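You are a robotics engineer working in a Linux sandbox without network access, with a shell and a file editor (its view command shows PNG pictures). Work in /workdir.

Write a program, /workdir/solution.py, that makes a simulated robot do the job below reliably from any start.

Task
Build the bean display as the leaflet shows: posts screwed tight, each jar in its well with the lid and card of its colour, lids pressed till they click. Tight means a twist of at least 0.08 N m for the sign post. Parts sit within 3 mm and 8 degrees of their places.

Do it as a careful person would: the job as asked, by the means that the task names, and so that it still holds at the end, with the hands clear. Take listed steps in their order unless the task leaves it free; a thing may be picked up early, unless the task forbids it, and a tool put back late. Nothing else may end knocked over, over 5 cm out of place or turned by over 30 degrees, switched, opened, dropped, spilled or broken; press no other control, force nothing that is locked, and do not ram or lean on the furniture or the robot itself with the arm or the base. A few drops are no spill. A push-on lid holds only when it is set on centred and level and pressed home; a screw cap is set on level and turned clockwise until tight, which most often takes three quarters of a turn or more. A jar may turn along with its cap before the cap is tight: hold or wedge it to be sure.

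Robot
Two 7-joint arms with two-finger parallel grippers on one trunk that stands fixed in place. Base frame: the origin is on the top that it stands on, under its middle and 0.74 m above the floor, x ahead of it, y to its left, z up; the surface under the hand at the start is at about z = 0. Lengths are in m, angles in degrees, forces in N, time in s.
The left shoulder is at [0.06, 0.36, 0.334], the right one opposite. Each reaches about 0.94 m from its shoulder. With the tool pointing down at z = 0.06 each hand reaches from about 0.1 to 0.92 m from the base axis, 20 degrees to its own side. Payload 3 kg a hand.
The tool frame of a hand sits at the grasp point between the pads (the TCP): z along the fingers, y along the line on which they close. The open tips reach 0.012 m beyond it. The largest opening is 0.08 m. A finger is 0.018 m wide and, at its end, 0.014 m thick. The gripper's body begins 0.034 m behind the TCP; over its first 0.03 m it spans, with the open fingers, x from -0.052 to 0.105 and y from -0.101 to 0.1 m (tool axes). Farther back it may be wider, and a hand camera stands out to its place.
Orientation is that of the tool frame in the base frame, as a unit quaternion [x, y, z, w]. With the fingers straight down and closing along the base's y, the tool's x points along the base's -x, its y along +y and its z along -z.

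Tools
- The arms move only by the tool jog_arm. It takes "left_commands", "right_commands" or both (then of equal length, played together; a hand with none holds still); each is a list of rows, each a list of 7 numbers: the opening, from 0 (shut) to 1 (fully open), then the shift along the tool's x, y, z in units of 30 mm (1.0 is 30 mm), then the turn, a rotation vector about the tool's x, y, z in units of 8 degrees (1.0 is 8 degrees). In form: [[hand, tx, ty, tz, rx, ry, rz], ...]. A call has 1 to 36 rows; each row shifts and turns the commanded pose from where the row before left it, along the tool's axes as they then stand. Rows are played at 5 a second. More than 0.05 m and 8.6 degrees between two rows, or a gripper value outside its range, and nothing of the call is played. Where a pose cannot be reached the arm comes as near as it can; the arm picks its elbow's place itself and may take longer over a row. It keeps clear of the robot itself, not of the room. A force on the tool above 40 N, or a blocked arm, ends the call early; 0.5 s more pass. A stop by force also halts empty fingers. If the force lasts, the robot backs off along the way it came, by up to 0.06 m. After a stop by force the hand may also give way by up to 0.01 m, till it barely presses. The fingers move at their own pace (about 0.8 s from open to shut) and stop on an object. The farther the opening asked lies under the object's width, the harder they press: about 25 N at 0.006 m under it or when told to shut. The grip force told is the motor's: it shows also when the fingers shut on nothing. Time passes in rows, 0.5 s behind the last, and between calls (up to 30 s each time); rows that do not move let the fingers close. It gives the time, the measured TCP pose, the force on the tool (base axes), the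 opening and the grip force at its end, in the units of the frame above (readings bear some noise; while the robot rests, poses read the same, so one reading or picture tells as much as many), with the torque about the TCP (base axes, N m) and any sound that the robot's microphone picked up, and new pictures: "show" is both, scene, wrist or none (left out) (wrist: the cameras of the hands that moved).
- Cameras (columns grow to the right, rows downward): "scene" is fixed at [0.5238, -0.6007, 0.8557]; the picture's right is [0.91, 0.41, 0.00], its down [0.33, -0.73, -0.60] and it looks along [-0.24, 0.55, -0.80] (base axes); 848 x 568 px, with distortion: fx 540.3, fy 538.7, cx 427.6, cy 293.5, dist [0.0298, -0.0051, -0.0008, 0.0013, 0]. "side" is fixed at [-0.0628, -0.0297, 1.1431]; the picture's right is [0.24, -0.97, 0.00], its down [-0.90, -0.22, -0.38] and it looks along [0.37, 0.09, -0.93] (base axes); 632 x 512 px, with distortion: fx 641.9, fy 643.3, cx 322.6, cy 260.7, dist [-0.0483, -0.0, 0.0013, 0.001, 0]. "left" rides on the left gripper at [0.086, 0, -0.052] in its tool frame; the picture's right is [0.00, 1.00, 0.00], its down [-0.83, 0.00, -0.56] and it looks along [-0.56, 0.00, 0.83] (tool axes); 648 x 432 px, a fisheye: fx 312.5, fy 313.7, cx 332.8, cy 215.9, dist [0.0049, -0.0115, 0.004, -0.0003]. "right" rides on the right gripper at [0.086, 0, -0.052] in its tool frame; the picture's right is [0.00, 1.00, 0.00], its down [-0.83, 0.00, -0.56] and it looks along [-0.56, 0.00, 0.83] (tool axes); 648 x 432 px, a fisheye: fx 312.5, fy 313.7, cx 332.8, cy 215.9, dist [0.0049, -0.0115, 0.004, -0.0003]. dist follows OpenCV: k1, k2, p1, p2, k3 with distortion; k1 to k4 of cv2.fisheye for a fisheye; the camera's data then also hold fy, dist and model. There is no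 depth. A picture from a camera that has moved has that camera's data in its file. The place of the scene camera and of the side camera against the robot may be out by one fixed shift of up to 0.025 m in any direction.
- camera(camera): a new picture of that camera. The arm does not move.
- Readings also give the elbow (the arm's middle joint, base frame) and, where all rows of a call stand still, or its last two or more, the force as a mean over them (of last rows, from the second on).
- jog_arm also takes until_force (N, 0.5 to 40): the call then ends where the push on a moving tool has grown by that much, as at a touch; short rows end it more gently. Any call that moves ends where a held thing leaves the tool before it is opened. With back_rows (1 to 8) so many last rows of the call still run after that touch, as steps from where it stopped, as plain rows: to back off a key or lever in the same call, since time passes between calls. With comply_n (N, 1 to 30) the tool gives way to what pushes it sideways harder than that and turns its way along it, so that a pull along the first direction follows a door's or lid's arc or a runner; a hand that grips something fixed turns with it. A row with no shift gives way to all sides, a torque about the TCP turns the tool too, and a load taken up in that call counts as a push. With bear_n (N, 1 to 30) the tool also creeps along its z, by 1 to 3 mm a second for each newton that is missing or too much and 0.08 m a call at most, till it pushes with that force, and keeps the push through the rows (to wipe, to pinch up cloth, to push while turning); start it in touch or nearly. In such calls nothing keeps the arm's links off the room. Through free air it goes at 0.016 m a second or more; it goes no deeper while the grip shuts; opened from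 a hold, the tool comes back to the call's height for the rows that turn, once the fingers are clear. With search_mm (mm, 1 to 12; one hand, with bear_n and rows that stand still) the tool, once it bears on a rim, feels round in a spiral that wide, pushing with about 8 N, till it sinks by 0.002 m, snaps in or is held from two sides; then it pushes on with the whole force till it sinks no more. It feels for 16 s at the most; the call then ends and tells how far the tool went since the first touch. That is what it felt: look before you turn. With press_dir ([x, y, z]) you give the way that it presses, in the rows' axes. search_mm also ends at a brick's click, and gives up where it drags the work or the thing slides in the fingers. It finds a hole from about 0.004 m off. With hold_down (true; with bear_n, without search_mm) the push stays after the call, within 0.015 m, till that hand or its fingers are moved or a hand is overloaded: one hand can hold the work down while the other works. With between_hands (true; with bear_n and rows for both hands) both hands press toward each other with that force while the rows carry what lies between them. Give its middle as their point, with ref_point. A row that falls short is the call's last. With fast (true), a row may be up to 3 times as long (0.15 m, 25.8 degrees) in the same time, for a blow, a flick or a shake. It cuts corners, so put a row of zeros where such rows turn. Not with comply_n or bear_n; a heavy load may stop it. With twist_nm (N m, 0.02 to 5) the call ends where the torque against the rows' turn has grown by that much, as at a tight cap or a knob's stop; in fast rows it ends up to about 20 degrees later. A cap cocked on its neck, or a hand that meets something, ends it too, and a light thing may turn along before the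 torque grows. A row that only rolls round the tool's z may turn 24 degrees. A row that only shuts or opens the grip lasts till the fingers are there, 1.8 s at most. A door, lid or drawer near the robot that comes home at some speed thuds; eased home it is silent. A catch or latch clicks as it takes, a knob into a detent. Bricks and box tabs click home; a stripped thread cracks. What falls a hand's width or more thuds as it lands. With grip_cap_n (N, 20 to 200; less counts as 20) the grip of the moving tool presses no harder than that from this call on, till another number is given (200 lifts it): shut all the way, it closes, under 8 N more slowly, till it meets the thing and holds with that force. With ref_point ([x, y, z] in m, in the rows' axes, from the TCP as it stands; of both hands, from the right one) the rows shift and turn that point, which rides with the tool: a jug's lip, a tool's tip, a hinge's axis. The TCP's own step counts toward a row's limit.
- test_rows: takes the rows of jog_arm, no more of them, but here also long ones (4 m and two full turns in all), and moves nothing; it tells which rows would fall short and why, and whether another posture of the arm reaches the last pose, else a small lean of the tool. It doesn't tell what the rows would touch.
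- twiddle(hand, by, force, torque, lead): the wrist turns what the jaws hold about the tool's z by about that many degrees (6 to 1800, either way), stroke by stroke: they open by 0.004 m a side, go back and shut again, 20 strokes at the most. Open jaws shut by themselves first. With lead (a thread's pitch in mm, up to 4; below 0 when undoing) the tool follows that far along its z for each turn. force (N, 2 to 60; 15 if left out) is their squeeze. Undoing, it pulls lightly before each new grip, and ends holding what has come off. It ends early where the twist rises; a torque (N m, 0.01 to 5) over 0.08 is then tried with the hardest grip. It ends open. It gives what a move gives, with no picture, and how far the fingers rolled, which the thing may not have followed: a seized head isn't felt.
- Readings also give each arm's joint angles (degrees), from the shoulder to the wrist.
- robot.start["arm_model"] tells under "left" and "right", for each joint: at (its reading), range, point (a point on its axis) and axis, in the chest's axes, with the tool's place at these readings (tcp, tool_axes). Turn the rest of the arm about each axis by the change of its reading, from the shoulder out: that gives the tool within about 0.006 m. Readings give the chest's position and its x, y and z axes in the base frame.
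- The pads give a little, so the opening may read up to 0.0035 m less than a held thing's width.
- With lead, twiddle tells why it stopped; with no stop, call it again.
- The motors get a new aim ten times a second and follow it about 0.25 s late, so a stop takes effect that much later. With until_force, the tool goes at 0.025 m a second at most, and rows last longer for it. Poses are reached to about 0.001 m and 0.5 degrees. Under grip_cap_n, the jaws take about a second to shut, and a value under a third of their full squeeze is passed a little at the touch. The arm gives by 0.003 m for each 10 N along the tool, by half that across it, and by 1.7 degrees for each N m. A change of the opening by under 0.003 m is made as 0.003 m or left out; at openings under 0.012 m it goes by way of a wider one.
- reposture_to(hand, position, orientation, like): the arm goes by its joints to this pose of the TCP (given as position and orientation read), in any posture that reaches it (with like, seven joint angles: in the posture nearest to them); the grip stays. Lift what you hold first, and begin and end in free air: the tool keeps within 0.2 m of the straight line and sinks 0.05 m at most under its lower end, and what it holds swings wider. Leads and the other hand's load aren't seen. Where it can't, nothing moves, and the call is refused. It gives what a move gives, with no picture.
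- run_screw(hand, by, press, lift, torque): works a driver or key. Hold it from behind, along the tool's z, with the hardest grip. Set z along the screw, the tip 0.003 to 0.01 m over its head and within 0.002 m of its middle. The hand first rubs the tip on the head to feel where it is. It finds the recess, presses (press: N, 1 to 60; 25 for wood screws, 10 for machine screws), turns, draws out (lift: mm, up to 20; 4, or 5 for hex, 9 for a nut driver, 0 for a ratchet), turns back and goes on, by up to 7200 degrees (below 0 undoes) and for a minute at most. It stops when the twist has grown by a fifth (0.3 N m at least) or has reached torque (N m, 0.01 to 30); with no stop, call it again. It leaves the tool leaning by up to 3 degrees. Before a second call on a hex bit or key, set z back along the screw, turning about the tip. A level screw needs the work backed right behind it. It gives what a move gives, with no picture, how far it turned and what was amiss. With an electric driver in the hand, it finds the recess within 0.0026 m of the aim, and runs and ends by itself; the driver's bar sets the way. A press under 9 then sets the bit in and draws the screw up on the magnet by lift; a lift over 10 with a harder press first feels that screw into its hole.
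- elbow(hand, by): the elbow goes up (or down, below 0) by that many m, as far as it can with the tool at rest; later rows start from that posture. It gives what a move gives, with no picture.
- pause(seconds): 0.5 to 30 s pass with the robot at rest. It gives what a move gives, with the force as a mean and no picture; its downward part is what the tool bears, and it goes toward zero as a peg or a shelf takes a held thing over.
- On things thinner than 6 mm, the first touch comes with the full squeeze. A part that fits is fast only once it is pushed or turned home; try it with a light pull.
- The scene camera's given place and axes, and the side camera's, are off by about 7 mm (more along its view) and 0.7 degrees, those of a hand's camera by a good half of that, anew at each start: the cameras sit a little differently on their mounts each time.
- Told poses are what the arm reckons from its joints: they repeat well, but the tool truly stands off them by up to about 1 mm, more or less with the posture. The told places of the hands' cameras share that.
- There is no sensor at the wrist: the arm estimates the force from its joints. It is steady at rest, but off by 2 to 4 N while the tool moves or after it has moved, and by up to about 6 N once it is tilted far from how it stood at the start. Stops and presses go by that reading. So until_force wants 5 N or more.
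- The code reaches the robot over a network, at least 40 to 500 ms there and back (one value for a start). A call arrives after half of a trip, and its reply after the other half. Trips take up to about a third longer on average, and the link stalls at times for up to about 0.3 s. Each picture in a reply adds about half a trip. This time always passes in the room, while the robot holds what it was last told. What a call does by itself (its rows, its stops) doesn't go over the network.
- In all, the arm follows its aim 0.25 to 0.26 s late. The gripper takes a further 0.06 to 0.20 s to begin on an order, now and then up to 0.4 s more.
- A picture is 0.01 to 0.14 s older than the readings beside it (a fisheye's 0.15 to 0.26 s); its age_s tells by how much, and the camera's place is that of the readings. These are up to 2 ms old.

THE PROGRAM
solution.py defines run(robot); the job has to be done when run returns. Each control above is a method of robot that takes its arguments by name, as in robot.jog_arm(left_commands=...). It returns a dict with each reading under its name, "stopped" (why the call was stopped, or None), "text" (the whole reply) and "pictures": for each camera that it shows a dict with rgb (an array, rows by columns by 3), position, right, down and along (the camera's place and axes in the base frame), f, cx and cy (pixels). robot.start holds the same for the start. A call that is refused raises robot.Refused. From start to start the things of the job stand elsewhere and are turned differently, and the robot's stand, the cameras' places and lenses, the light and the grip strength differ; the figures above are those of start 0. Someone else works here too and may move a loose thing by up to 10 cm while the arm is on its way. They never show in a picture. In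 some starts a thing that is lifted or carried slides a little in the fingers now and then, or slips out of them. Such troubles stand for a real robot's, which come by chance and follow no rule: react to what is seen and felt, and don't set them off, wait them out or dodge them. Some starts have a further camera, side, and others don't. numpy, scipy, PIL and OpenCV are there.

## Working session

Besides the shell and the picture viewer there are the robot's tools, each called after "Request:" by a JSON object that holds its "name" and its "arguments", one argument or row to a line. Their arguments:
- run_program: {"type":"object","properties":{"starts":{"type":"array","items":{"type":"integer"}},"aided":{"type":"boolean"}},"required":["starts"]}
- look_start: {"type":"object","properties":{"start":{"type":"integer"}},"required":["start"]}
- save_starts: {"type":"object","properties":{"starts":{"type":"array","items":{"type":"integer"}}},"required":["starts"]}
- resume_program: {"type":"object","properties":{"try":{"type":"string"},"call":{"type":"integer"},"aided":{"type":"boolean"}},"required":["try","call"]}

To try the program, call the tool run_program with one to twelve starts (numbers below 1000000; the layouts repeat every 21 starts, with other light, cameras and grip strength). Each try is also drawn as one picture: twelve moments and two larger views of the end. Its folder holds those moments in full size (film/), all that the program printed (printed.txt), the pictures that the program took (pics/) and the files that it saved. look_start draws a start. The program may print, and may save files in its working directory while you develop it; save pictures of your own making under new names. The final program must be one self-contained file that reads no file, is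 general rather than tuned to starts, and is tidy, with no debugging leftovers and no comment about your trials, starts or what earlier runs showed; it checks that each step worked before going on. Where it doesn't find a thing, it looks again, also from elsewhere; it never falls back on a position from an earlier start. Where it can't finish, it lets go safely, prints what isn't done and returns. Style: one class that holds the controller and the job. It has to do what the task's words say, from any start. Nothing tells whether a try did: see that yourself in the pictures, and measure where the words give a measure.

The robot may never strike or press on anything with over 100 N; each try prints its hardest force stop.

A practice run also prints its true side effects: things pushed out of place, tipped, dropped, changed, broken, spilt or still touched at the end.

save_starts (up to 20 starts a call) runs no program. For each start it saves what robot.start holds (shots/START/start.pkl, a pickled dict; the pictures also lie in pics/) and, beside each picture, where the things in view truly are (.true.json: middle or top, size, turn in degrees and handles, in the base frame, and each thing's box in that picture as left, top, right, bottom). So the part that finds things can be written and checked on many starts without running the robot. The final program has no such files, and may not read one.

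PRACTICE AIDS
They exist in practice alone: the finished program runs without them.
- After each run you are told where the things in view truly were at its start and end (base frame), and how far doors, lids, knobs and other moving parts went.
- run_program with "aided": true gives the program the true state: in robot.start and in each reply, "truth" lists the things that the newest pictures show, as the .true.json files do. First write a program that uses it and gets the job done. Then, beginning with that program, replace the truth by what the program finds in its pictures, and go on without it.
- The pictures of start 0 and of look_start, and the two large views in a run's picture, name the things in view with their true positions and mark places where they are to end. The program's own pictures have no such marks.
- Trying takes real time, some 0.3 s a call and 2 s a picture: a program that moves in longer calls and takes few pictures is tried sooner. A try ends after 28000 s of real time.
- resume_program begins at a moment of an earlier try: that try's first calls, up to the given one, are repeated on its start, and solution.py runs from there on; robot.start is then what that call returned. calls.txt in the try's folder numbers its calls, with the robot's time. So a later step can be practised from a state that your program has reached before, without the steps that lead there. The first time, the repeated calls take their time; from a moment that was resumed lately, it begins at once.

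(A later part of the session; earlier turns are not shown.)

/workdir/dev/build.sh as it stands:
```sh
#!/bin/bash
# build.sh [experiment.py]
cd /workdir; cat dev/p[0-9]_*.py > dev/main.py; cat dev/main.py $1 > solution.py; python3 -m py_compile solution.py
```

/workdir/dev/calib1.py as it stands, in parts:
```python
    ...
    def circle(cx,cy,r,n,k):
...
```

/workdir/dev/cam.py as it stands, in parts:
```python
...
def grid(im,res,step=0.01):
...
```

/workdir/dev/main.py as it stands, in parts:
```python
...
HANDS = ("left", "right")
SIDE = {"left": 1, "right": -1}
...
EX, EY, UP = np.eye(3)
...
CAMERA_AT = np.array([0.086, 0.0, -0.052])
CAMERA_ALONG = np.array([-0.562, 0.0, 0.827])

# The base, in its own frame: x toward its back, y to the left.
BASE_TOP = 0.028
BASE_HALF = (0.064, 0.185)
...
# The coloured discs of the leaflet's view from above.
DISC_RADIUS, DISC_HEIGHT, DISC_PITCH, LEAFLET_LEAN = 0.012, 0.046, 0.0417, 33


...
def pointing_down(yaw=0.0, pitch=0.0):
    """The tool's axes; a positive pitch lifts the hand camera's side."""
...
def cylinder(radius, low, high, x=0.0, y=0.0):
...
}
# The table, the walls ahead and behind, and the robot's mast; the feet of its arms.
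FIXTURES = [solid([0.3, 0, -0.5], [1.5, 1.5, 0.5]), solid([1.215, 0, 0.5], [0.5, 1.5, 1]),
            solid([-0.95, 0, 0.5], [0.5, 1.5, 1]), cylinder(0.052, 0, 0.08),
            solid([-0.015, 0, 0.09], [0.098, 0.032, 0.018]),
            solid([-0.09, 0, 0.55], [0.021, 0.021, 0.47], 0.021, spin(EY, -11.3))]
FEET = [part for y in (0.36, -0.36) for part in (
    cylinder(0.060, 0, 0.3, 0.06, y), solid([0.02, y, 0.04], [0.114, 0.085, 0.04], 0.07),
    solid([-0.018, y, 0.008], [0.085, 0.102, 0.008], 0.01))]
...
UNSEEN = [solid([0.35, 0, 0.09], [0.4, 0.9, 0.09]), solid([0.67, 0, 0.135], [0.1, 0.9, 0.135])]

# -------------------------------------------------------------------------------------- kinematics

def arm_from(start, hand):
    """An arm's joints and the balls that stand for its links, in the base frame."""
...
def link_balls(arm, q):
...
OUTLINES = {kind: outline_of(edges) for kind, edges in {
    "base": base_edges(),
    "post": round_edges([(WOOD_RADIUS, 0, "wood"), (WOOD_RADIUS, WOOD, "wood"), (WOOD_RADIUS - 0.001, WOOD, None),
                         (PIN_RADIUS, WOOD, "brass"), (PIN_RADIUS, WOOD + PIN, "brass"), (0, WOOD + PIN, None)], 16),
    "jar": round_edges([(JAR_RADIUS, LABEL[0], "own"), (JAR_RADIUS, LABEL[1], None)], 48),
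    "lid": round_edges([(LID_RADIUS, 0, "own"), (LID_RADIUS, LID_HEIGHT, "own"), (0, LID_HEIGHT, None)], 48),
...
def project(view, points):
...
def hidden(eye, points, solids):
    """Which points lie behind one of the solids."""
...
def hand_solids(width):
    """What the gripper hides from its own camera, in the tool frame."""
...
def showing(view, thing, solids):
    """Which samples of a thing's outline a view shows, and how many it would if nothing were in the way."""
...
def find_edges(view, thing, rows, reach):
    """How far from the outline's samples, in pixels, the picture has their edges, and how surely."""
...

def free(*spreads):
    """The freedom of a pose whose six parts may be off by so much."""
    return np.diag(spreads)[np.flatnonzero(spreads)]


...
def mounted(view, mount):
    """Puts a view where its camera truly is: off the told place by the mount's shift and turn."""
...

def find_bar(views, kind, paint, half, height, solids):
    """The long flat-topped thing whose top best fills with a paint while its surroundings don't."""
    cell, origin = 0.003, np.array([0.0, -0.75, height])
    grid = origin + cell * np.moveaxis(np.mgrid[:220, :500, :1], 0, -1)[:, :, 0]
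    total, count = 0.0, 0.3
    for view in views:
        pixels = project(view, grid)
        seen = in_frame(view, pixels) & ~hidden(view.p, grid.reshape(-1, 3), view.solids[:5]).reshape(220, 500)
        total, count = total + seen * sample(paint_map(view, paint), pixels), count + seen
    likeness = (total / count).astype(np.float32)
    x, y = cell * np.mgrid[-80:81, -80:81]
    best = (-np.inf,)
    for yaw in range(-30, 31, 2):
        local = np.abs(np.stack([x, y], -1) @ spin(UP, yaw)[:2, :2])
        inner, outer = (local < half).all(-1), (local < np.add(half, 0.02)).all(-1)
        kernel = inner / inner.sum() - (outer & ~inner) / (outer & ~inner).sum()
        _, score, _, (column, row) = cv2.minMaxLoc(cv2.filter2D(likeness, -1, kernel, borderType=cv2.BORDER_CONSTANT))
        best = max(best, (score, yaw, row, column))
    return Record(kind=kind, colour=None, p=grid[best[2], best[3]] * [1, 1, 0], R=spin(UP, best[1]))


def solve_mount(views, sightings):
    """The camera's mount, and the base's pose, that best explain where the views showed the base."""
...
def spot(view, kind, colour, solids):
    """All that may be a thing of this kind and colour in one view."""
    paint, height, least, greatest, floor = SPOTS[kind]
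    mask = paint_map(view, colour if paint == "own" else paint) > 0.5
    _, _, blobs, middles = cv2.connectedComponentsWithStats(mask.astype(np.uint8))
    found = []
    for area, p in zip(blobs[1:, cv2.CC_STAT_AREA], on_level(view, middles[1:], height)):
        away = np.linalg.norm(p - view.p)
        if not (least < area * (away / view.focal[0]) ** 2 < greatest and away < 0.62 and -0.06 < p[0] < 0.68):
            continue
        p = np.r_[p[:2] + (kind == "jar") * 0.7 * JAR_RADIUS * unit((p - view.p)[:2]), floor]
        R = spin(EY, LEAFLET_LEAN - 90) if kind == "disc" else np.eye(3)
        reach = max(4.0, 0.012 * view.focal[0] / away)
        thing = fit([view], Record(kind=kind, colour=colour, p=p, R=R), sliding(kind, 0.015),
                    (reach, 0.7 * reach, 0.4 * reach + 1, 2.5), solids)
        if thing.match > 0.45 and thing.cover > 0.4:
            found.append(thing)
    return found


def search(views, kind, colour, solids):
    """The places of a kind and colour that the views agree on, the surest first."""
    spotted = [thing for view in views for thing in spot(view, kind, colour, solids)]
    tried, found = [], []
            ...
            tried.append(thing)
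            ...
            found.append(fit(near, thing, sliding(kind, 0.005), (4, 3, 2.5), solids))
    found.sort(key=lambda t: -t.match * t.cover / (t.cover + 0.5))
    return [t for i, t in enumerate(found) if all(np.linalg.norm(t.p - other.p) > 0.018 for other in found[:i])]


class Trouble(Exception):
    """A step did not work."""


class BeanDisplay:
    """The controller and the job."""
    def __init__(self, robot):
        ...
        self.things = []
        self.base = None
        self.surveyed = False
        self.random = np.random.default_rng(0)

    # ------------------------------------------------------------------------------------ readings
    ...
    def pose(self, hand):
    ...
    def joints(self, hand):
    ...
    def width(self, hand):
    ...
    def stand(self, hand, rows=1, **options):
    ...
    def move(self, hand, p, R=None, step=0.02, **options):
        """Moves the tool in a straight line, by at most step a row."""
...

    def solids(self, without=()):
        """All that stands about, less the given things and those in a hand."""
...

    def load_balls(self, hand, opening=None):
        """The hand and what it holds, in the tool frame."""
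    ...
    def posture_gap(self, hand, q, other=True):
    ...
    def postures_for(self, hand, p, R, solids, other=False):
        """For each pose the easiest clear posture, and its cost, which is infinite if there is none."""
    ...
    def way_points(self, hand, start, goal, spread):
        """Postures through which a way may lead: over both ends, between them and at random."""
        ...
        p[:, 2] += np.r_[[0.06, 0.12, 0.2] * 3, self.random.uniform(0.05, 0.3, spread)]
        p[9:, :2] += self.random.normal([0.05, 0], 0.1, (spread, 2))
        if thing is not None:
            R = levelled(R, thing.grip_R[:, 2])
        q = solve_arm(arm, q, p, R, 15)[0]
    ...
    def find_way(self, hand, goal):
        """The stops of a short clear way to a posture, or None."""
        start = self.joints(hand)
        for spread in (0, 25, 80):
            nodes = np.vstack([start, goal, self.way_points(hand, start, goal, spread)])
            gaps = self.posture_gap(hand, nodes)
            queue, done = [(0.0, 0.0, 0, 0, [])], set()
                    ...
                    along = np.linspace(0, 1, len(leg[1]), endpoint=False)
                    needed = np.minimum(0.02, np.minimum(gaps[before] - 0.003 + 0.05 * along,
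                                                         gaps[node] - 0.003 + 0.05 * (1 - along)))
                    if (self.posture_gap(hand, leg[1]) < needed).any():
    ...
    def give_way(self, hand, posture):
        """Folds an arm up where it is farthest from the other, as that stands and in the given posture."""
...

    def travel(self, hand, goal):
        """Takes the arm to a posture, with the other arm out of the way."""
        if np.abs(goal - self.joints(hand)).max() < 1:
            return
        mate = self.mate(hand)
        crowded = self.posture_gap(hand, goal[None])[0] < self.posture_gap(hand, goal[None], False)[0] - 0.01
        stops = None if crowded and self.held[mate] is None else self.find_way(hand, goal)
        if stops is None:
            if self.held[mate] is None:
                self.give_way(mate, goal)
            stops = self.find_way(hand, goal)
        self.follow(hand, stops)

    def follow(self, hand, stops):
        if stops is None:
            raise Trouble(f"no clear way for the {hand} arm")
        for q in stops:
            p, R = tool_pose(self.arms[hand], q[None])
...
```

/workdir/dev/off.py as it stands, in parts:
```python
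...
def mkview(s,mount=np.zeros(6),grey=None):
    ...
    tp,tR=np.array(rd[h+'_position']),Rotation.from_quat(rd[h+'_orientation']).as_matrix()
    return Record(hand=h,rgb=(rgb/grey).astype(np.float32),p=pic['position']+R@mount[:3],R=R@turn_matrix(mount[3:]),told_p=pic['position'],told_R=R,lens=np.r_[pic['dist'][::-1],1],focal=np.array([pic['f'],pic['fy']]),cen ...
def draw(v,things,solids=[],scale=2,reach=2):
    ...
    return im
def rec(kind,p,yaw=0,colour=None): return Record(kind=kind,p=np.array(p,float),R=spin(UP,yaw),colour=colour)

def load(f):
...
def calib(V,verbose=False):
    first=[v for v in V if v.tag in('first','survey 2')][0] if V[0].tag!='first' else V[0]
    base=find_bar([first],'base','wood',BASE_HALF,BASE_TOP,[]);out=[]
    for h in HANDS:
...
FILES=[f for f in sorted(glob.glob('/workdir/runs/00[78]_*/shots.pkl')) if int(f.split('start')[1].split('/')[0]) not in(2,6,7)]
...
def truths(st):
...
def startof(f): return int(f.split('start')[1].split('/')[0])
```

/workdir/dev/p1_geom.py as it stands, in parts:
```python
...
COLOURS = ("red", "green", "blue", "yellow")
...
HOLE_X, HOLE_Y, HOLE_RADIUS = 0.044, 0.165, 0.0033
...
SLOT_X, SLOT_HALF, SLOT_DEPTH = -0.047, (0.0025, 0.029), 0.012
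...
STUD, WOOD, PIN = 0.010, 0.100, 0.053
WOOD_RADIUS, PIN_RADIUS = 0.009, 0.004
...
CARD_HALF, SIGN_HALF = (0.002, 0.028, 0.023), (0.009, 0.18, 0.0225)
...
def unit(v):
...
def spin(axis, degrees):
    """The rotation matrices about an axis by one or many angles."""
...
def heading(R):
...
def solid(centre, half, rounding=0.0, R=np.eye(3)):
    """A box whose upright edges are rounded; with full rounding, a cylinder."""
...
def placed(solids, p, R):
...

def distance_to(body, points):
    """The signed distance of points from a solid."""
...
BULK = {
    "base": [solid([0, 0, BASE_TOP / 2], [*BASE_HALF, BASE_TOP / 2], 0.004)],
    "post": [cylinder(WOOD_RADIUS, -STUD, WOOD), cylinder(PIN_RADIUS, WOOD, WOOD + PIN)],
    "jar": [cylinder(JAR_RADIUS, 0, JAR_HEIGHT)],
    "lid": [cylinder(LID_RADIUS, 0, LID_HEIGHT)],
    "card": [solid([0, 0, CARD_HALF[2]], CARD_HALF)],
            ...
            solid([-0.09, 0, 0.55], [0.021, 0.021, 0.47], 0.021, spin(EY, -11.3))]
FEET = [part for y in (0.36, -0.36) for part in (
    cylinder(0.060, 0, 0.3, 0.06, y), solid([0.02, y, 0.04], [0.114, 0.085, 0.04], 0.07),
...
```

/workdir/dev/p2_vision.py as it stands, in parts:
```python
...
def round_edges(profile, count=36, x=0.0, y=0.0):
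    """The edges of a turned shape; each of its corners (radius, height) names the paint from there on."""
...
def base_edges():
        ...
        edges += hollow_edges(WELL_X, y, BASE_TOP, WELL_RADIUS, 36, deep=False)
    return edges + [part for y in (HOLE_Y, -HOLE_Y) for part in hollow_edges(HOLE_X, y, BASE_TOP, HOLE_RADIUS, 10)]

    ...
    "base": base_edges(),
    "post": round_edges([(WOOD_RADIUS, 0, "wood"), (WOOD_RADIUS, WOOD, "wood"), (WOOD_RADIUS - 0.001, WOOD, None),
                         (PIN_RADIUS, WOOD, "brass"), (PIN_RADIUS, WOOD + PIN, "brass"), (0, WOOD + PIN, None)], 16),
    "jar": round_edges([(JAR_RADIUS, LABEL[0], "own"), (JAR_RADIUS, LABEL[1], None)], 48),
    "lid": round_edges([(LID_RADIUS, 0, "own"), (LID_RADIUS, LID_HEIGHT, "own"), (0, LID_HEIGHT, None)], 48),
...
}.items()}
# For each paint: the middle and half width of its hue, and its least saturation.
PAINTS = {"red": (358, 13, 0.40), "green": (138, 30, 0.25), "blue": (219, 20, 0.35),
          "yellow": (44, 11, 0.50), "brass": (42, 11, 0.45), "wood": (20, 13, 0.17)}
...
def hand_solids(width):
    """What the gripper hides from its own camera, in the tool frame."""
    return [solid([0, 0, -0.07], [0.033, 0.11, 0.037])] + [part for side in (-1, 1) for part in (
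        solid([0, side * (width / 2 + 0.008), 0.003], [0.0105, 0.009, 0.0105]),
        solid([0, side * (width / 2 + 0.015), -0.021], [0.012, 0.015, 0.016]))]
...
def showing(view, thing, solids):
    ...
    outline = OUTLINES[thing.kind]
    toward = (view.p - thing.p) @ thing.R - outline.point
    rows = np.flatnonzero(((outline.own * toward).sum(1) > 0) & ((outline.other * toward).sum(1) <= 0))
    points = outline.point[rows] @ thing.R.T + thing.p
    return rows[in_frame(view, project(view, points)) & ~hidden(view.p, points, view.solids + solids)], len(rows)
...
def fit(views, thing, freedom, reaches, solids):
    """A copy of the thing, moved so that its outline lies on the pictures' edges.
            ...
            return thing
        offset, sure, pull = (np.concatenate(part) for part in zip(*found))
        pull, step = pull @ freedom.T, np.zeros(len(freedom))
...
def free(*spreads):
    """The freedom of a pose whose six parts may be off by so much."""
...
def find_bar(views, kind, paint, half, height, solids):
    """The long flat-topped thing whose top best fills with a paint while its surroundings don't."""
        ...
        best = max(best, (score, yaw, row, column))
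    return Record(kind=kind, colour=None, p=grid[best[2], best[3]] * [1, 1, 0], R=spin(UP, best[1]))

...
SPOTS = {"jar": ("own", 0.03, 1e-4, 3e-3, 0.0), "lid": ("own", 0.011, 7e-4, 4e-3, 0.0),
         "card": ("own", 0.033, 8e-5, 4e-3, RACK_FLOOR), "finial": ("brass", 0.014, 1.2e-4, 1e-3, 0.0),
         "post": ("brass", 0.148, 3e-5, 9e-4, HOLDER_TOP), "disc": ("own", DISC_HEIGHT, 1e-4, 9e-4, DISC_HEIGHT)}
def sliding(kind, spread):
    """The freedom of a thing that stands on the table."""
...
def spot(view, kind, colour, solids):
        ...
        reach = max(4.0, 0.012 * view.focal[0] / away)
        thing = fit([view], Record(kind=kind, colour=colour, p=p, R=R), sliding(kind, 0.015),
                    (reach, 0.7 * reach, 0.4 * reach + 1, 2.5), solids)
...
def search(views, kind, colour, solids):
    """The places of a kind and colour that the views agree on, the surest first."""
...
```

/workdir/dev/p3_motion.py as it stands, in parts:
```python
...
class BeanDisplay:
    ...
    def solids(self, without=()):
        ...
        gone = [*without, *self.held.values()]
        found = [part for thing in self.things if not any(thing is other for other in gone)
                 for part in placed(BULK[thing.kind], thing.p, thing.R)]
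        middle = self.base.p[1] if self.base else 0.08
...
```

```bash
cd /workdir && cat >> dev/off.py <<'E'
def crop(v,t,solids=[],size=None,px=230,z=.03):
    c=project(v,t.p+z*UP);d=np.linalg.norm(v.p-t.p);r=(size or .05)*312/d
    sc=px/(2*r);M=np.array([[sc,0,px/2-c[0]*sc],[0,sc,px/2-c[1]*sc]])
    im=cv2.warpAffine(np.clip(v.rgb*1.3,0,255).astype(np.uint8),M,(px,px),flags=cv2.INTER_CUBIC)
    rows,n=showing(v,t,solids)
    if len(rows)>1:
        off,sure,_=find_edges(v,t,rows,2.5);uv=project(v,OUTLINES[t.kind].point[rows]@t.R.T+t.p)
        for u,o,s in zip(uv,off,sure):
            cv2.circle(im,tuple(((M@np.r_[u,1])*16).astype(int)),14,(0,255,255) if s>.4 and abs(o)<1.5 else (255,0,255),-1,cv2.LINE_AA,4)
    return im
def sheet(ims,cols=8,out='/workdir/dev/out/a.png'):
    while len(ims)%cols: ims.append(np.zeros_like(ims[0]))
    cv2.imwrite(out,np.vstack([np.hstack(ims[i:i+cols]) for i in range(0,len(ims),cols)])[...,::-1])
E
cat > dev/t.py <<'E'
from off import *
ims=[]
for f in (FILES[2],FILES[7]):
    V=load(f);b=calib(V);T=truths(startof(f))
    for k,col,c,yaw in T:
        if k=='jar' and col in('green','red') or k=='card' and col=='green' or k=='post':
            t=rec(k,[c[0],c[1],{'jar':0,'card':.005,'post':.018}[k]],yaw+90,col)
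            W=sorted([v for v in V if len(showing(v,t,[])[0])>.8*showing(v,t,[])[1]>10],key=lambda v:np.linalg.norm(v.p-t.p))[:4]
            ims+=[crop(v,t,size=.09 if k=='post' else .045,z=.08 if k=='post' else .03) for v in W]
sheet(ims)
E
python3 dev/t.py
```

```text
(no output)
```

View /workdir/dev/out/a.png

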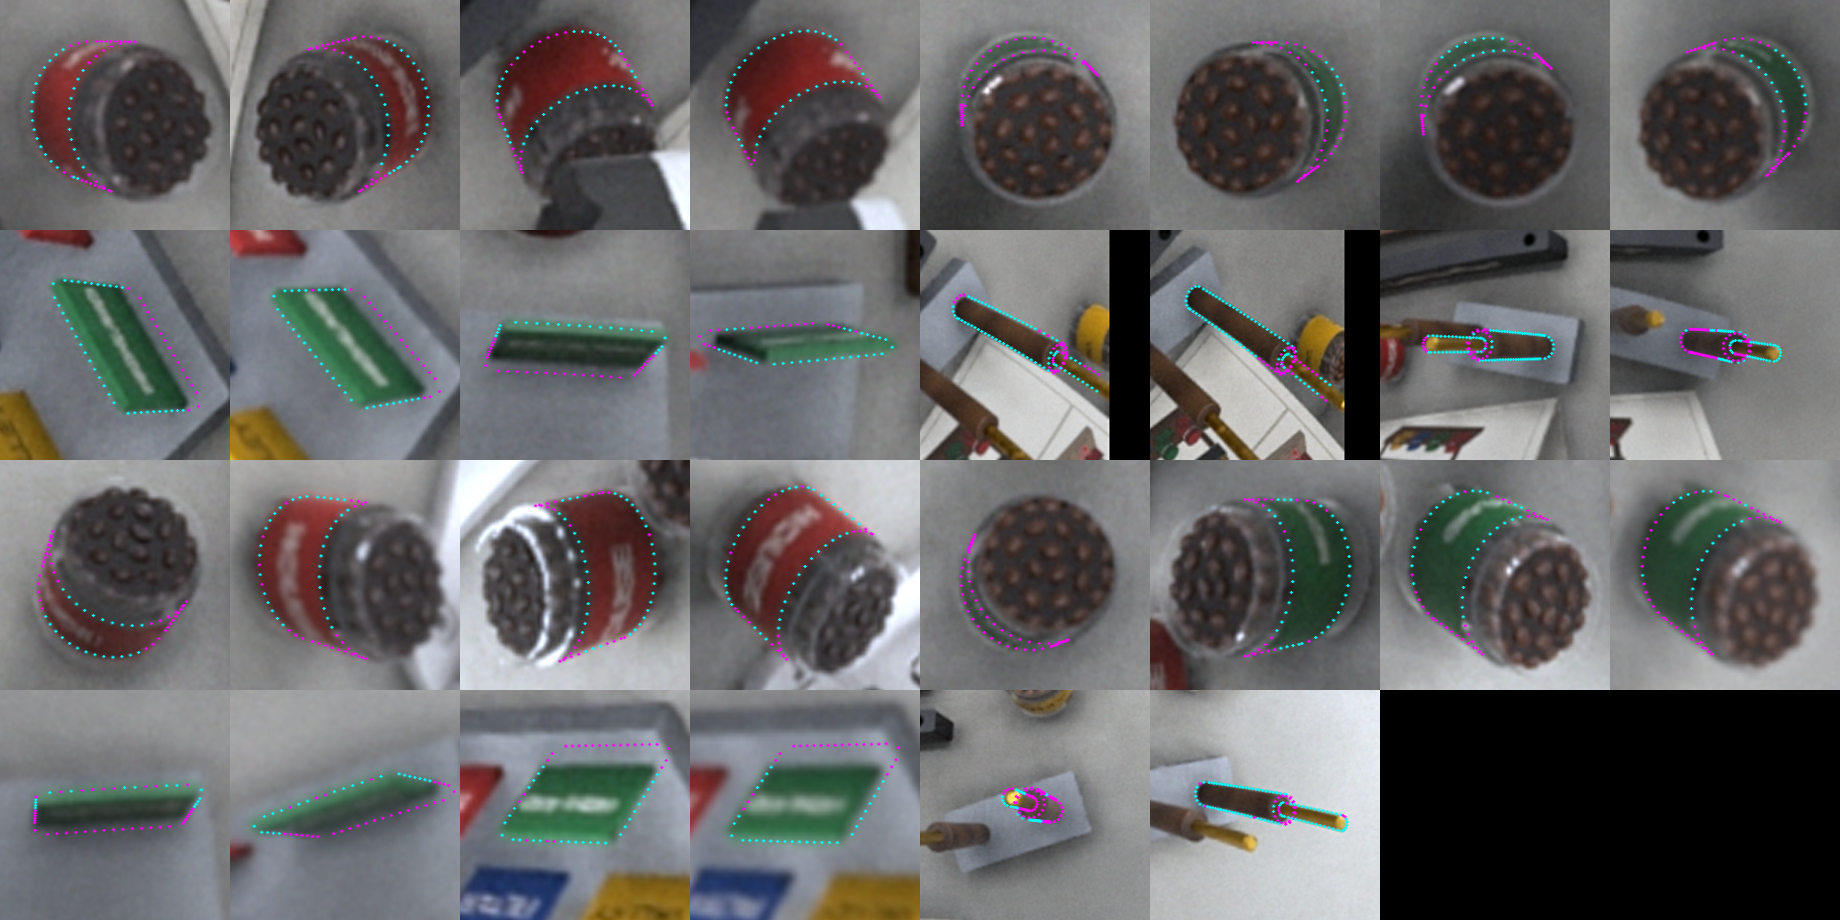

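```bash
cd /workdir && python3 - <<'E'
s=open('dev/p2_vision.py').read()
s=s.replace('''    "post": round_edges([(WOOD_RADIUS, 0, "wood"), (WOOD_RADIUS, WOOD, "wood"), (WOOD_RADIUS - 0.001, WOOD, None),
                         (PIN_RADIUS, WOOD, "brass"), (PIN_RADIUS, WOOD + PIN, "brass"), (0, WOOD + PIN, None)], 16),
''','''    "post": [part for part in round_edges([(WOOD_RADIUS, 0, "wood"), (WOOD_RADIUS, WOOD, None),
                                           (PIN_RADIUS, WOOD, "brass"), (PIN_RADIUS, WOOD + PIN, "brass"),
                                           (0, WOOD + PIN, None)], 20) if part[1][0, 2] != WOOD],
''')
s=s.replace('''    toward = (view.p - thing.p) @ thing.R - outline.point
    rows = np.flatnonzero(((outline.own * toward).sum(1) > 0) & ((outline.other * toward).sum(1) <= 0))
''','''    toward = unit((view.p - thing.p) @ thing.R - outline.point)
    rows = np.flatnonzero(((outline.own * toward).sum(1) > GLARE.get(thing.kind, 0))
                          & ((outline.other * toward).sum(1) <= 0) & (outline.point[:, 2] >= thing.sunk))
''')
s=s.replace('''# For each paint:''','''# A label's colour fades where the cosine at which it is seen is under this.
GLARE = {"jar": 0.25}
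# For each paint:''')
s=s.replace('"green": (138, 30, 0.25)','"green": (138, 30, 0.20)')
s=s.replace('''    return Record(kind=kind, colour=None, p=grid[best[2], best[3]] * [1, 1, 0], R=spin(UP, best[1]))''','''    return part(kind, grid[best[2], best[3]] * [1, 1, 0], spin(UP, best[1]))''')
s=s.replace('''fit([view], Record(kind=kind, colour=colour, p=p, R=R), sliding''','''fit([view], part(kind, p, R, colour), sliding''')
s=s.replace("for part in (\n        solid([0, side","for piece in (\n        solid([0, side").replace("[part for side in (-1, 1) for piece","[piece for side in (-1, 1) for piece")
s=s.replace("[part for y in (HOLE_Y, -HOLE_Y) for part in","[rim for y in (HOLE_Y, -HOLE_Y) for rim in")
s=s.replace("[part for part in round_edges","[rim for rim in round_edges").replace("if part[1][0, 2] != WOOD","if rim[1][0, 2] != WOOD")
s=s.replace("(np.concatenate(part) for part in zip(*found))","(np.concatenate(column) for column in zip(*found))")
open('dev/p2_vision.py','w').write(s)
s=open('dev/p1_geom.py').read()
s=s.replace('''def distance_to(''','''def part(kind, p, R=np.eye(3), colour=None):
    """A thing on the table; so much of it is sunk out of sight in a slot."""
    return Record(kind=kind, colour=colour, p=np.array(p, float), R=R, sunk=SLOT_DEPTH * (kind == "card"),
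                  match=0.0, cover=0.0, built=False)


def distance_to(''')
s=s.replace("FEET = [part for y in (0.36, -0.36) for part in (","FEET = [piece for y in (0.36, -0.36) for piece in (")
open('dev/p1_geom.py','w').write(s)
s=open('dev/p3_motion.py').read()
s=s.replace("""[part for thing in self.things if not any(thing is other for other in gone)
                 for part in placed""","""[piece for thing in self.things if not any(thing is other for other in gone)
                 for piece in placed""")
open('dev/p3_motion.py','w').write(s)
s=open('dev/off.py').read()
s=s.replace("return Record(kind=kind,p=np.array(p,float),R=spin(UP,yaw),colour=colour)","return part(kind,p,spin(UP,yaw),colour)")
open('dev/off.py','w').write(s)
E
dev/build.sh; cat > dev/t.py <<'E'
from off import *
from collections import defaultdict
G=defaultdict(list)
for f in FILES:
    V=load(f);b=calib(V);T=truths(startof(f));sol=placed(BULK['base'],b.p,b.R)
    out=[]
    for kind in SPOTS:
        good=[];bad=[];err=[]
        for col in (COLOURS if SPOTS[kind][0]=='own' else [None]):
            F=search(V,kind,col,sol);n=1 if col else 2
            good+=[t.match for t in F[:n]];bad+=[t.match*t.cover/(t.cover+.5) for t in F[n:n+1]]
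            for t in F[:n]:
                c=[np.linalg.norm(t.p[:2]-x[2][:2]) for x in T if x[0]==kind and x[1] in(None,col)]
                if c: err.append(min(min(c),abs(min(c)-.06))*1000)
                near=[v for v in V if np.linalg.norm(v.p-t.p)<.45]
                if len(near)<3: continue
                z=fit(near,t,np.vstack([sliding(kind,.003),free(0,0,.005,0,0,0)]),(3,2,2),sol);G[kind,'dz'].append((z.p[2]-t.p[2])*1000)
                for v in near:
                    rows,_=showing(v,t,sol)
                    if len(rows)<6: continue
                    off,sure,pull=find_edges(v,t,rows,2.5);o=OUTLINES[kind]
                    mm=off/np.linalg.norm(pull[:,:3],axis=1)*1000
                    for r,m,s in zip(rows,mm,sure):
                        if s>.5:
                            key='side' if abs(o.tangent[r,2])>.5 else round(o.point[r,2],3)
                            G[kind,key,str(o.paint[r])].append(m)
        out.append(f'{kind} {min(good):.2f}>{max(bad+[0]):.2f} e{max(err+[0]):.1f}')
    sg=find_bar([v for v in V if v.tag.startswith(('first','cal'))],'sign','dark',SIGN_HALF[:2],.045,[]);sg=fit(V,sg,sliding('sign',.005),(6,4,2.5,2),sol)
    c=[x for x in T if x[0]=='sign'][0]
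    print(startof(f),' | '.join(out),'| sign',round(sg.match,2),(sg.p[:2]-c[2][:2])*1000,round(heading(sg.R)-c[3]-90,1))
for k,v in sorted(G.items(),key=str): print(k,len(v),round(np.median(v),2),round(np.std(v),2),end='; ')
E
python3 dev/t.py
```

```text
0 jar 0.76>0.29 e1.2 | lid 0.93>0.23 e1.2 | card 0.76>0.20 e1.6 | finial 0.94>0.25 e1.5 | post 0.68>0.00 e0.5 | disc 0.94>0.48 e0.0 | sign 0.81 [1.29 0.11] 0.2
15 jar 0.83>0.27 e1.1 | lid 0.97>0.27 e0.9 | card 0.90>0.27 e1.4 | finial 0.95>0.25 e1.2 | post 0.84>0.09 e0.7 | disc 0.99>0.53 e0.0 | sign 0.73 [ 0.14 -0.75] -0.5
1 jar 0.56>0.28 e1.0 | lid 0.80>0.19 e1.5 | card 0.83>0.20 e1.0 | finial 0.89>0.20 e1.1 | post 0.78>0.09 e0.3 | disc 0.97>0.47 e0.0 | sign 0.69 [-0.16 -0.54] 0.4
10 jar 0.83>0.32 e1.7 | lid 0.95>0.28 e1.3 | card 0.93>0.22 e0.6 | finial 0.90>0.24 e1.6 | post 0.78>0.00 e1.1 | disc 0.99>0.53 e0.0 | sign 0.85 [1.06 1.  ] -0.4
3 jar 0.78>0.31 e1.2 | lid 0.93>0.29 e1.2 | card 0.91>0.20 e1.7 | finial 0.90>0.27 e0.8 | post 0.82>0.00 e0.4 | disc 0.99>0.52 e0.0 | sign 0.75 [ 0.18 -0.28] 0.1
4 jar 0.83>0.31 e1.2 | lid 0.96>0.25 e0.7 | card 0.86>0.24 e0.6 | finial 0.90>0.26 e1.4 | post 0.76>0.00 e1.6 | disc 0.99>0.54 e0.0 | sign 0.84 [0.81 0.21] 0.0
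5 jar 0.79>0.32 e1.5 | lid 0.96>0.21 e1.1 | card 0.88>0.20 e1.5 | finial 0.84>0.21 e0.6 | post 0.71>0.00 e0.9 | disc 0.95>0.54 e0.0 | sign 0.76 [0.26 0.58] 0.2
8 jar 0.68>0.31 e1.0 | lid 0.95>0.25 e0.9 | card 0.86>0.18 e1.0 | finial 0.95>0.24 e0.9 | post 0.80>0.03 e0.5 | disc 1.00>0.43 e0.0 | sign 0.78 [-0.02 -0.12] -0.2
9 jar 0.61>0.35 e0.8 | lid 0.92>0.27 e0.6 | card 0.91>0.23 e1.0 | finial 0.91>0.22 e0.7 | post 0.75>0.04 e0.5 | disc 0.99>0.47 e0.0 | sign 0.8 [0.1  0.28] -0.1
('card', 'dz') 36 0.83 0.87; ('card', 'side', 'own') 1801 -0.08 0.68; ('card', np.float64(0.046), 'own') 1738 0.28 0.54; ('disc', 'dz') 36 0.71 0.47; ('disc', np.float64(0.0), 'own') 5158 -0.3 0.65; ('finial', 'dz') 16 0.4 0.46; ('finial', 'side', 'brass') 1161 -0.21 0.54; ('finial', np.float64(0.0), 'brass') 945 -0.51 0.51; ('finial', np.float64(0.016), 'brass') 238 -0.22 0.58; ('finial', np.float64(0.019), 'brass') 382 -0.16 0.53; ('finial', np.float64(0.021), 'brass') 299 -0.1 0.61; ('finial', np.float64(0.023), 'brass') 227 0.1 0.62; ('jar', 'dz') 35 -0.67 0.63; ('jar', np.float64(0.014), 'own') 1725 0.24 0.69; ('jar', np.float64(0.047), 'own') 1584 -0.08 0.53; ('lid', 'dz') 32 -0.18 0.86; ('lid', 'side', 'own') 1172 0.04 0.92; ('lid', np.float64(0.0), 'own') 3123 -0.38 0.65; ('lid', np.float64(0.015), 'own') 3881 -0.35 0.66; ('post', 'dz') 18 0.57 0.79; ('post', 'side', 'brass') 1343 -0.28 0.6; ('post', 'side', 'wood') 3250 -0.31 0.54; ('post', np.float64(0.0), 'wood') 666 -0.76 0.58; ('post', np.float64(0.153), 'brass') 457 -0.6 0.64; 
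```

```bash
cd /workdir
cat > dev/p4_look.py <<'E'

    # ------------------------------------------------------------------------------------- looking

    def look(self, hand):
        """A new picture from a hand's camera, taken once the arm has settled."""
        picture = self.stand(hand, 2, show="wrist")["pictures"][hand]
        rgb = picture["rgb"].astype(np.float32)
        if hand not in self.grey:
            tints = rgb[20:280:4, 80:-80:4].reshape(-1, 3) + 1
            self.grey[hand] = np.median(tints / tints[:, 1:2], 0)
        axes = np.array([picture["right"], picture["down"], picture["along"]]).T
        view = Record(hand=hand, rgb=rgb / self.grey[hand], maps={}, told_p=np.array(picture["position"]),
                      told_R=Rotation.from_matrix(axes).as_matrix(), lens=np.r_[picture["dist"][::-1], 1],
                      focal=np.array([picture["f"], picture["fy"]]), centre=np.array([picture["cx"], picture["cy"]]),
                      solids=placed(hand_solids(self.width(hand)), *self.pose(hand))
                      + self.robot_solids(hand, self.joints(hand)))
        return mounted(view, self.mount[hand])

    def robot_solids(self, hand, q):
        """The parts of the robot that may stand in the way of a hand's camera."""
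        mate = self.mate(hand)
        solids = FEET + MAST + placed(hand_solids(self.width(mate)), *self.pose(mate))
        for arm, posture, last in ((self.arms[hand], q, 3), (self.arms[mate], self.joints(mate), 6)):
            solids += [solid(centre, [0.85 * radius] * 3, 0.85 * radius) for centre, radius, link
                       in zip(link_balls(arm, posture[None])[0], arm.balls[:, 3], arm.link) if link <= last]
        return solids

    def look_from(self, hand, eyes, R, target=None, penalty=0.0):
        """The view from the easiest of some camera places that has the target in sight, or None."""
        q, cost = self.postures_for(hand, eyes - R @ CAMERA_AT, R, self.solids())
        usable = np.flatnonzero(cost < 1.6)
        cost = cost + penalty + np.linalg.norm(q - self.joints(hand), axis=1) / 250
        for i in sorted(usable, key=lambda i: cost[i]):
            if self.posture_gap(hand, q[i:i + 1], False)[0] < 0.015:
                continue
            if target is not None and hidden(eyes[i], target[None], FEET + MAST + self.bulks(within=target))[0]:
                continue
            if self.travel(hand, q[i]):
                return self.look(hand)
        return None

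    def look_at(self, hand, target, distance, unlike=(), pitches=(0, 17, 34)):
        """A view of a point, with the camera turned otherwise than in the given views; or None."""
        R = np.array([pointing_down(yaw, pitch) for yaw in range(0, 360, 30) for pitch in pitches])
        along = R @ CAMERA_ALONG
        penalty = sum(3 * np.exp(-((along - view.R[:, 2]) ** 2).sum(1) / 0.15
                                 - ((R[:, :, 1] - view.R[:, 0]) ** 2).sum(1) / 1.5) for view in unlike)
        return self.look_from(hand, target - distance * along, R, target, penalty)

    def look_down(self, hand, x, y, z, pitch):
        return self.look_from(hand, np.array([[x, y, z]]), pointing_down(0, pitch)[None])

    def register(self, view):
        """Shifts a view by what the base shows its place to be off."""
        solids = self.bulks([self.base]) + [piece for thing in self.in_hands() for piece in bulk_of(thing, 0.003)]
        seen = fit([view], self.base, free(0.001, 0.001, 0.0007, 0.15, 0.15, 0.2),
                   reaches(view, self.base.p, 0.003), solids)
        if seen.match > 0.5 and seen.cover > 0.08:
            turn = self.base.R @ seen.R.T
            view.p, view.R = self.base.p + turn @ (view.p - seen.p), turn @ view.R
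        return view

    # ----------------------------------------------------------------------------------- the survey

    def sight_base(self, view, base):
        seen = fit([view], base, free(0.02, 0.02, 0.02, 2, 2, 3), (14, 8, 4, 2.5, 2), [])
        return seen if seen.match > 0.7 and seen.cover > 0.55 else None

    def find_base(self):
        for hand, x, y in (("right", 0.26, -0.02), ("left", 0.26, 0.1), ("right", 0.36, -0.2), ("left", 0.38, 0.0)):
            view = self.look_down(hand, x, y, 0.42, 34)
            seen = view and self.sight_base(view, find_bar([view], "base", "wood", BASE_HALF, BASE_TOP))
            if seen:
                self.base = part("base", seen.p * [1, 1, 0], spin(UP, heading(seen.R)))
                self.things.append(self.base)
                return view
        raise RuntimeError("the base was not found")

    def survey_side(self, hand, views):
        """Adds views of the base from all round and of one side of the table; calibrates the camera on them."""
        side, middle = SIDE[hand], self.base.p[1]
        for _ in range(5):
            view = self.look_at(hand, self.base.p + BASE_TOP * UP, 0.3, [v for v in views if v.hand == hand])
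            views += [view] if view else []
        for place in ((0.18, side * 0.14, 0.34, 34), (0.42, middle + side * 0.08, 0.40, 10),
                      (0.44, middle + side * 0.33, 0.38, 25), (0.26, middle + side * 0.48, 0.36, 34)):
            view = self.look_down(hand, *place)
            views += [view] if view else []
        own = [view for view in views if view.hand == hand]
        sightings = [(view, seen) for view in own if (seen := self.sight_base(view, self.base))]
        if len(sightings) < 3:
            raise RuntimeError(f"the {hand} camera could not be calibrated on the base")
        self.mount[hand], p, R = solve_mount(*zip(*sightings))
        for view in own:
            mounted(view, self.mount[hand])
        return p, R

    def identify(self, views):
        """The parts that the views show, and the names of those that they don't."""
        solids, found, missing = bulk_of(self.base), [], []
        for kind, colour, count in WANTED:
            if kind == "sign":
                sign = find_bar(views, "sign", "dark", SIGN_HALF[:2], 2 * SIGN_HALF[2])
                places = [fit(views, sign, sliding("sign", 0.005), (6, 4, 2.5, 2), solids)]
            else:
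                places = search(views, kind, colour, solids)
            places = [thing for thing in places if certainty(thing) > (0.7 if kind == "disc" else 0.45)][:count]
            found += places
            missing += [f"{colour or ''} {kind}".strip()] * (count - len(places))
        return found, missing

    def sweep(self):
        """Closer views of the table, spot by spot."""
        for x, y in ((0.47, -0.1), (0.1, 0.15), (0.1, -0.15), (0.35, -0.33), (0.35, 0.33), (0.5, 0.25),
                     (0.15, 0.42), (0.15, -0.42), (0.5, -0.4), (0.5, 0.45)):
            target = np.array([x, self.base.p[1] + y, 0.03])
            views = [self.look_at(hand, target, 0.34, pitches=(5, 17)) for hand in HANDS]
            yield [view for view in views if view]

    def survey(self):
        """Finds the base, calibrates both cameras, finds all the parts and reads the leaflet."""
        for hand in HANDS:
            p = self.aim[hand][0]
            self.move(hand, np.array([min(p[0], 0.5), p[1], max(p[2], 0.33)]), step=0.04)
        views = [self.find_base()]
        poses = [self.survey_side(hand, views) for hand in reversed(HANDS)]
        self.base.p = np.mean([p for p, _ in poses], 0)
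        self.base.R = spin(UP, np.mean([heading(R) for _, R in poses]))
        found, missing = self.identify(views)
        further = self.sweep()
        while missing and (more := next(further, None)) is not None:
            views += more
            found, missing = self.identify(views)
        if missing:
            raise RuntimeError("not found: " + ", ".join(missing))
        self.things += [thing for thing in found if thing.kind != "disc"]
        self.read_leaflet([thing for thing in found if thing.kind == "disc"])
        posts, cards = self.all_of("post"), self.all_of("card")
        self.things += [part("holder", *midway(posts, posts[0].p - posts[1].p)),
                        part("rack", *midway(cards, sum(card.R[:, 1] for card in cards)))]
        self.surveyed = True

    def read_leaflet(self, discs):
        """Takes the colours' order, from left to right, and the leaflet's own place from its view from above."""
        discs = sorted(discs, key=lambda disc: -disc.p[1])
        if any(abs(np.linalg.norm(a.p - b.p) - DISC_PITCH) > 0.005 for a, b in zip(discs, discs[1:])):
            raise RuntimeError("the leaflet could not be read")
        self.order = [disc.colour for disc in discs]
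        p, R = midway(discs, discs[0].p - discs[-1].p)
        self.things.append(part("leaflet", p - R @ DISCS_AT, R))

    def all_of(self, kind):
        return [thing for thing in self.things if thing.kind == kind]
E
python3 - <<'E'
s=open('dev/p1_geom.py').read()
old=s[s.index("# The table, the walls ahead"):s.index("FEET = ")]
new='''# The table and the walls ahead and behind; the robot's mast and the feet of its arms.
ROOM = [solid([0.3, 0, -0.5], [1.5, 1.5, 0.5]), solid([1.215, 0, 0.5], [0.5, 1.5, 1]),
        solid([-0.95, 0, 0.5], [0.5, 1.5, 1])]
MAST = [cylinder(0.052, 0, 0.08), solid([-0.015, 0, 0.09], [0.098, 0.032, 0.018]),
        solid([-0.09, 0, 0.55], [0.021, 0.021, 0.47], 0.021, spin(EY, -11.3))]
'''
s=s.replace(old,new)
s=s.replace("DISC_RADIUS, DISC_HEIGHT, DISC_PITCH, LEAFLET_LEAN = 0.012, 0.046, 0.0417, 33\n",
'''DISC_RADIUS, DISC_HEIGHT, DISC_PITCH, LEAFLET_LEAN = 0.0118, 0.0467, 0.0417, 33
DISCS_AT = np.array([0.026, -0.102, 0.0])

WANTED = [("post", None, 2), ("finial", None, 2), ("sign", None, 1),
          *((kind, colour, 1) for kind in ("jar", "lid", "card", "disc") for colour in COLOURS)]
''')
s=s.replace('''

# -------------------------------------------------------------------------------------- kinematics''','''

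def bulk_of(thing, margin=0.0):
    return [solid(s.centre, s.half + margin, s.rounding + margin, s.R)
            for s in placed(BULK[thing.kind], thing.p, thing.R)]


def midway(things, lengthwise):
    """The pose on the table amid some things, with its y along the given direction."""
    return (np.mean([thing.p for thing in things], 0) * [1, 1, 0],
            spin(UP, np.degrees(np.arctan2(-lengthwise[0], lengthwise[1]))))


# -------------------------------------------------------------------------------------- kinematics''')
open('dev/p1_geom.py','w').write(s)
s=open('dev/p2_vision.py').read()
s=s.replace("def find_bar(views, kind, paint, half, height, solids):","def find_bar(views, kind, paint, half, height):")
s=s.replace('''def free(*spreads):''','''def certainty(thing):
    return thing.match * thing.cover / (thing.cover + 0.3)


def reaches(view, p, error):
    """Ever shorter reaches, in pixels, for a thing that may be off by so much."""
    return np.geomspace(max(4.0, error * view.focal[0] / np.linalg.norm(p - view.p)), 2, 4)


def free(*spreads):''')
s=s.replace('''        reach = max(4.0, 0.012 * view.focal[0] / away)
        thing = fit([view], part(kind, p, R, colour), sliding(kind, 0.015),
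                    (reach, 0.7 * reach, 0.4 * reach + 1, 2.5), solids)
''','''        thing = fit([view], part(kind, p, R, colour), sliding(kind, 0.015), reaches(view, p, 0.014), solids)
''')
s=s.replace("found.sort(key=lambda t: -t.match * t.cover / (t.cover + 0.5))","found.sort(key=certainty, reverse=True)")
open('dev/p2_vision.py','w').write(s)
s=open('dev/p3_motion.py').read()
s=s.replace('''class Trouble(Exception):
    """A step did not work."""


''','').replace("Trouble","RuntimeError")
old=s[s.index("    def solids("):s.index("    def load_balls")]
new='''    def in_hands(self):
        """The things that the hands hold, brought up to where they now are."""
        for hand, thing in self.held.items():
            if thing is not None:
                p, R = self.pose(hand)
                thing.p, thing.R = p + R @ thing.grip_p, R @ thing.grip_R
        return [thing for thing in self.held.values() if thing is not None]

    def bulks(self, without=(), within=None):
        """The solids of all that stands about, less the given things and those right at a point."""
        gone = [*without, *self.held.values()]
        return [piece for thing in self.things if not any(thing is other for other in gone)
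                for piece in bulk_of(thing) if within is None or distance_to(piece, within) > 0.01]

    def solids(self, without=()):
        """All that an arm must keep off; the wall on the right and the next bench lie by the base."""
        middle = self.base.p[1] if self.base else 0.08
        sides = [solid([0.3, min(middle - 0.72, -0.62) - 0.5, 0.5], [1.5, 0.5, 1]),
                 solid([0.3, middle + 0.74 + 0.5, 0], [1.5, 0.5, 0.35])]
        return ROOM + MAST + sides + self.bulks(without) + ([] if self.surveyed else UNSEEN)

'''
s=s.replace(old,new)
s=s.replace("        self.base = None\n","        self.base = None\n        self.order = []\n        self.grey = {}\n")
old=s[s.index("    def travel("):s.index("    def follow")]
new='''    def travel(self, hand, goal):
        """Takes the arm to a posture, with the other arm out of the way; False if there is no way."""
        if np.abs(goal - self.joints(hand)).max() < 1:
            return True
        mate = self.mate(hand)
        crowded = self.posture_gap(hand, goal[None])[0] < self.posture_gap(hand, goal[None], False)[0] - 0.01
        stops = None if crowded and self.held[mate] is None else self.find_way(hand, goal)
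        if stops is None and self.held[mate] is None:
            self.give_way(mate, goal)
            stops = self.find_way(hand, goal)
        if stops is not None:
            self.follow(hand, stops)
        return stops is not None

'''
s=s.replace(old,new)
s=s.replace('''        if stops is None:
            raise RuntimeError(f"no clear way for the {hand} arm")
        for q in stops:''','''        for q in stops:''')
old=s[s.index("        p[9:, :2] +="):s.index("        if thing is not None:\n            R = levelled")]
new='''        p[9:, :2] += self.random.normal([0.05, 0], 0.1, (spread, 2))
        q[9:] += self.random.random((spread, 1)) ** 2 * (FOLDED - q[9:]) * [0.5, 1, 1, 1, 1, 1, 0]
'''
s=s.replace(old,new)
s=s.replace("""        for spread in (0, 25, 80):
            nodes = np.vstack([start, goal, self.way_points(hand, start, goal, spread)])
            gaps = self.posture_gap(hand, nodes)""","""        ends = self.posture_gap(hand, np.array([start, goal]))
        for spread, margin in ((0, 0.02), (25, 0.02), (50, 0.012), (80, 0.006)) if ends[1] > 0 else ():
            nodes = np.vstack([start, goal, self.way_points(hand, start, goal, spread)])
            gaps = self.posture_gap(hand, nodes)""")
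s=s.replace("""np.minimum(0.02, np.minimum(gaps[before] - 0.003 + 0.05 * along,
                                                         gaps[node] - 0.003 + 0.05 * (1 - along)))""","""np.minimum(margin, np.minimum(gaps[before] - 0.003 + 2 * margin * along,
                                                           gaps[node] - 0.003 + 2 * margin * (1 - along)))""")
open('dev/p3_motion.py','w').write(s)
s=open('dev/p1_geom.py').read()
s=s.replace("CAMERA_ALONG = np.array([-0.562, 0.0, 0.827])\n","CAMERA_ALONG = np.array([-0.562, 0.0, 0.827])\nFOLDED = np.array([0.0, -25, 0, 130, 0, 75, 0])\n")
open('dev/p1_geom.py','w').write(s)
s=open('dev/off.py').read()
s=s.replace("FEET+FIXTURES[3:]","FEET+MAST").replace("BASE_TOP,[])","BASE_TOP)")
open('dev/off.py','w').write(s)
E
cat > dev/e_head.py <<'E'


import pickle, sys, traceback, time
np.set_printoptions(precision=2,suppress=True,linewidth=200)
class Logged(BeanDisplay):
    def __init__(s,robot):
        super().__init__(robot);s.shots=[];s.n=0
    def call(s,control,**a):
        r=super().call(control,**a);s.n+=1
        if r.get('stopped'): print(f'   [{s.n}] {control} stopped:',r['stopped'])
        snd=[l for l in r['text'].split('\n') if any(w in l for w in('sound','click','thud','crack','heard'))]
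        if snd: print(f'   [{s.n}]',snd)
        return r
    def look(s,hand):
        v=super().look(hand);r=s.readings
        pic={**r['pictures'][hand],'rgb':cv2.imencode('.png',r['pictures'][hand]['rgb'])[1]}
        s.in_hands()
        s.shots.append(dict(tag=str(s.n),cam=hand,pic=pic,read={k:x for k,x in r.items() if k not in('pictures','truth','arm_model')},truth=r.get('truth'),things=pickle.dumps(s.things),held={h:(None if t is None else [i for i,u in enumerate(s.things) if u is t][0]) for h,t in s.held.items()}))
        return v
    def state(s): return dict(things=s.things,mount=s.mount,grey=s.grey,order=s.order)
    def dump(s): pickle.dump(dict(shots=s.shots,**s.state()),open('data.pkl','wb'))
def guarded(robot,f):
    out=sys.stdout;sys.stdout=open('log.txt','w',buffering=1);b=Logged(robot);t0=time.process_time()
    try: f(b)
    except Exception:
        traceback.print_exc(file=sys.stdout);print(traceback.format_exc().strip().split('\n')[-1],file=out)
    b.dump();sys.stdout=out;print(len(b.shots),'pics; cpu',round(time.process_time()-t0))
E
cat > dev/e_survey.py <<'E'
def run(robot):
    def f(b):
        b.survey()
        print(b.order,b.mount)
        for t in b.things: print(t.kind,t.colour,t.p*1000,round(heading(t.R),1),round(t.match,2),round(t.cover,1))
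    guarded(robot,f)
E
cat > dev/build.sh <<'E'
#!/bin/bash
# build.sh [experiment.py]  (experiment gets dev/e_head.py in front)
cd /workdir; cat dev/p[0-8]_*.py > dev/main.py
if [ -n "$1" ]; then cat dev/main.py dev/e_head.py $1 > solution.py; else cat dev/main.py dev/p9_*.py > solution.py 2>/dev/null; fi
python3 -m py_compile solution.py
E
dev/build.sh dev/e_survey.py
```

```text
(no output)
```

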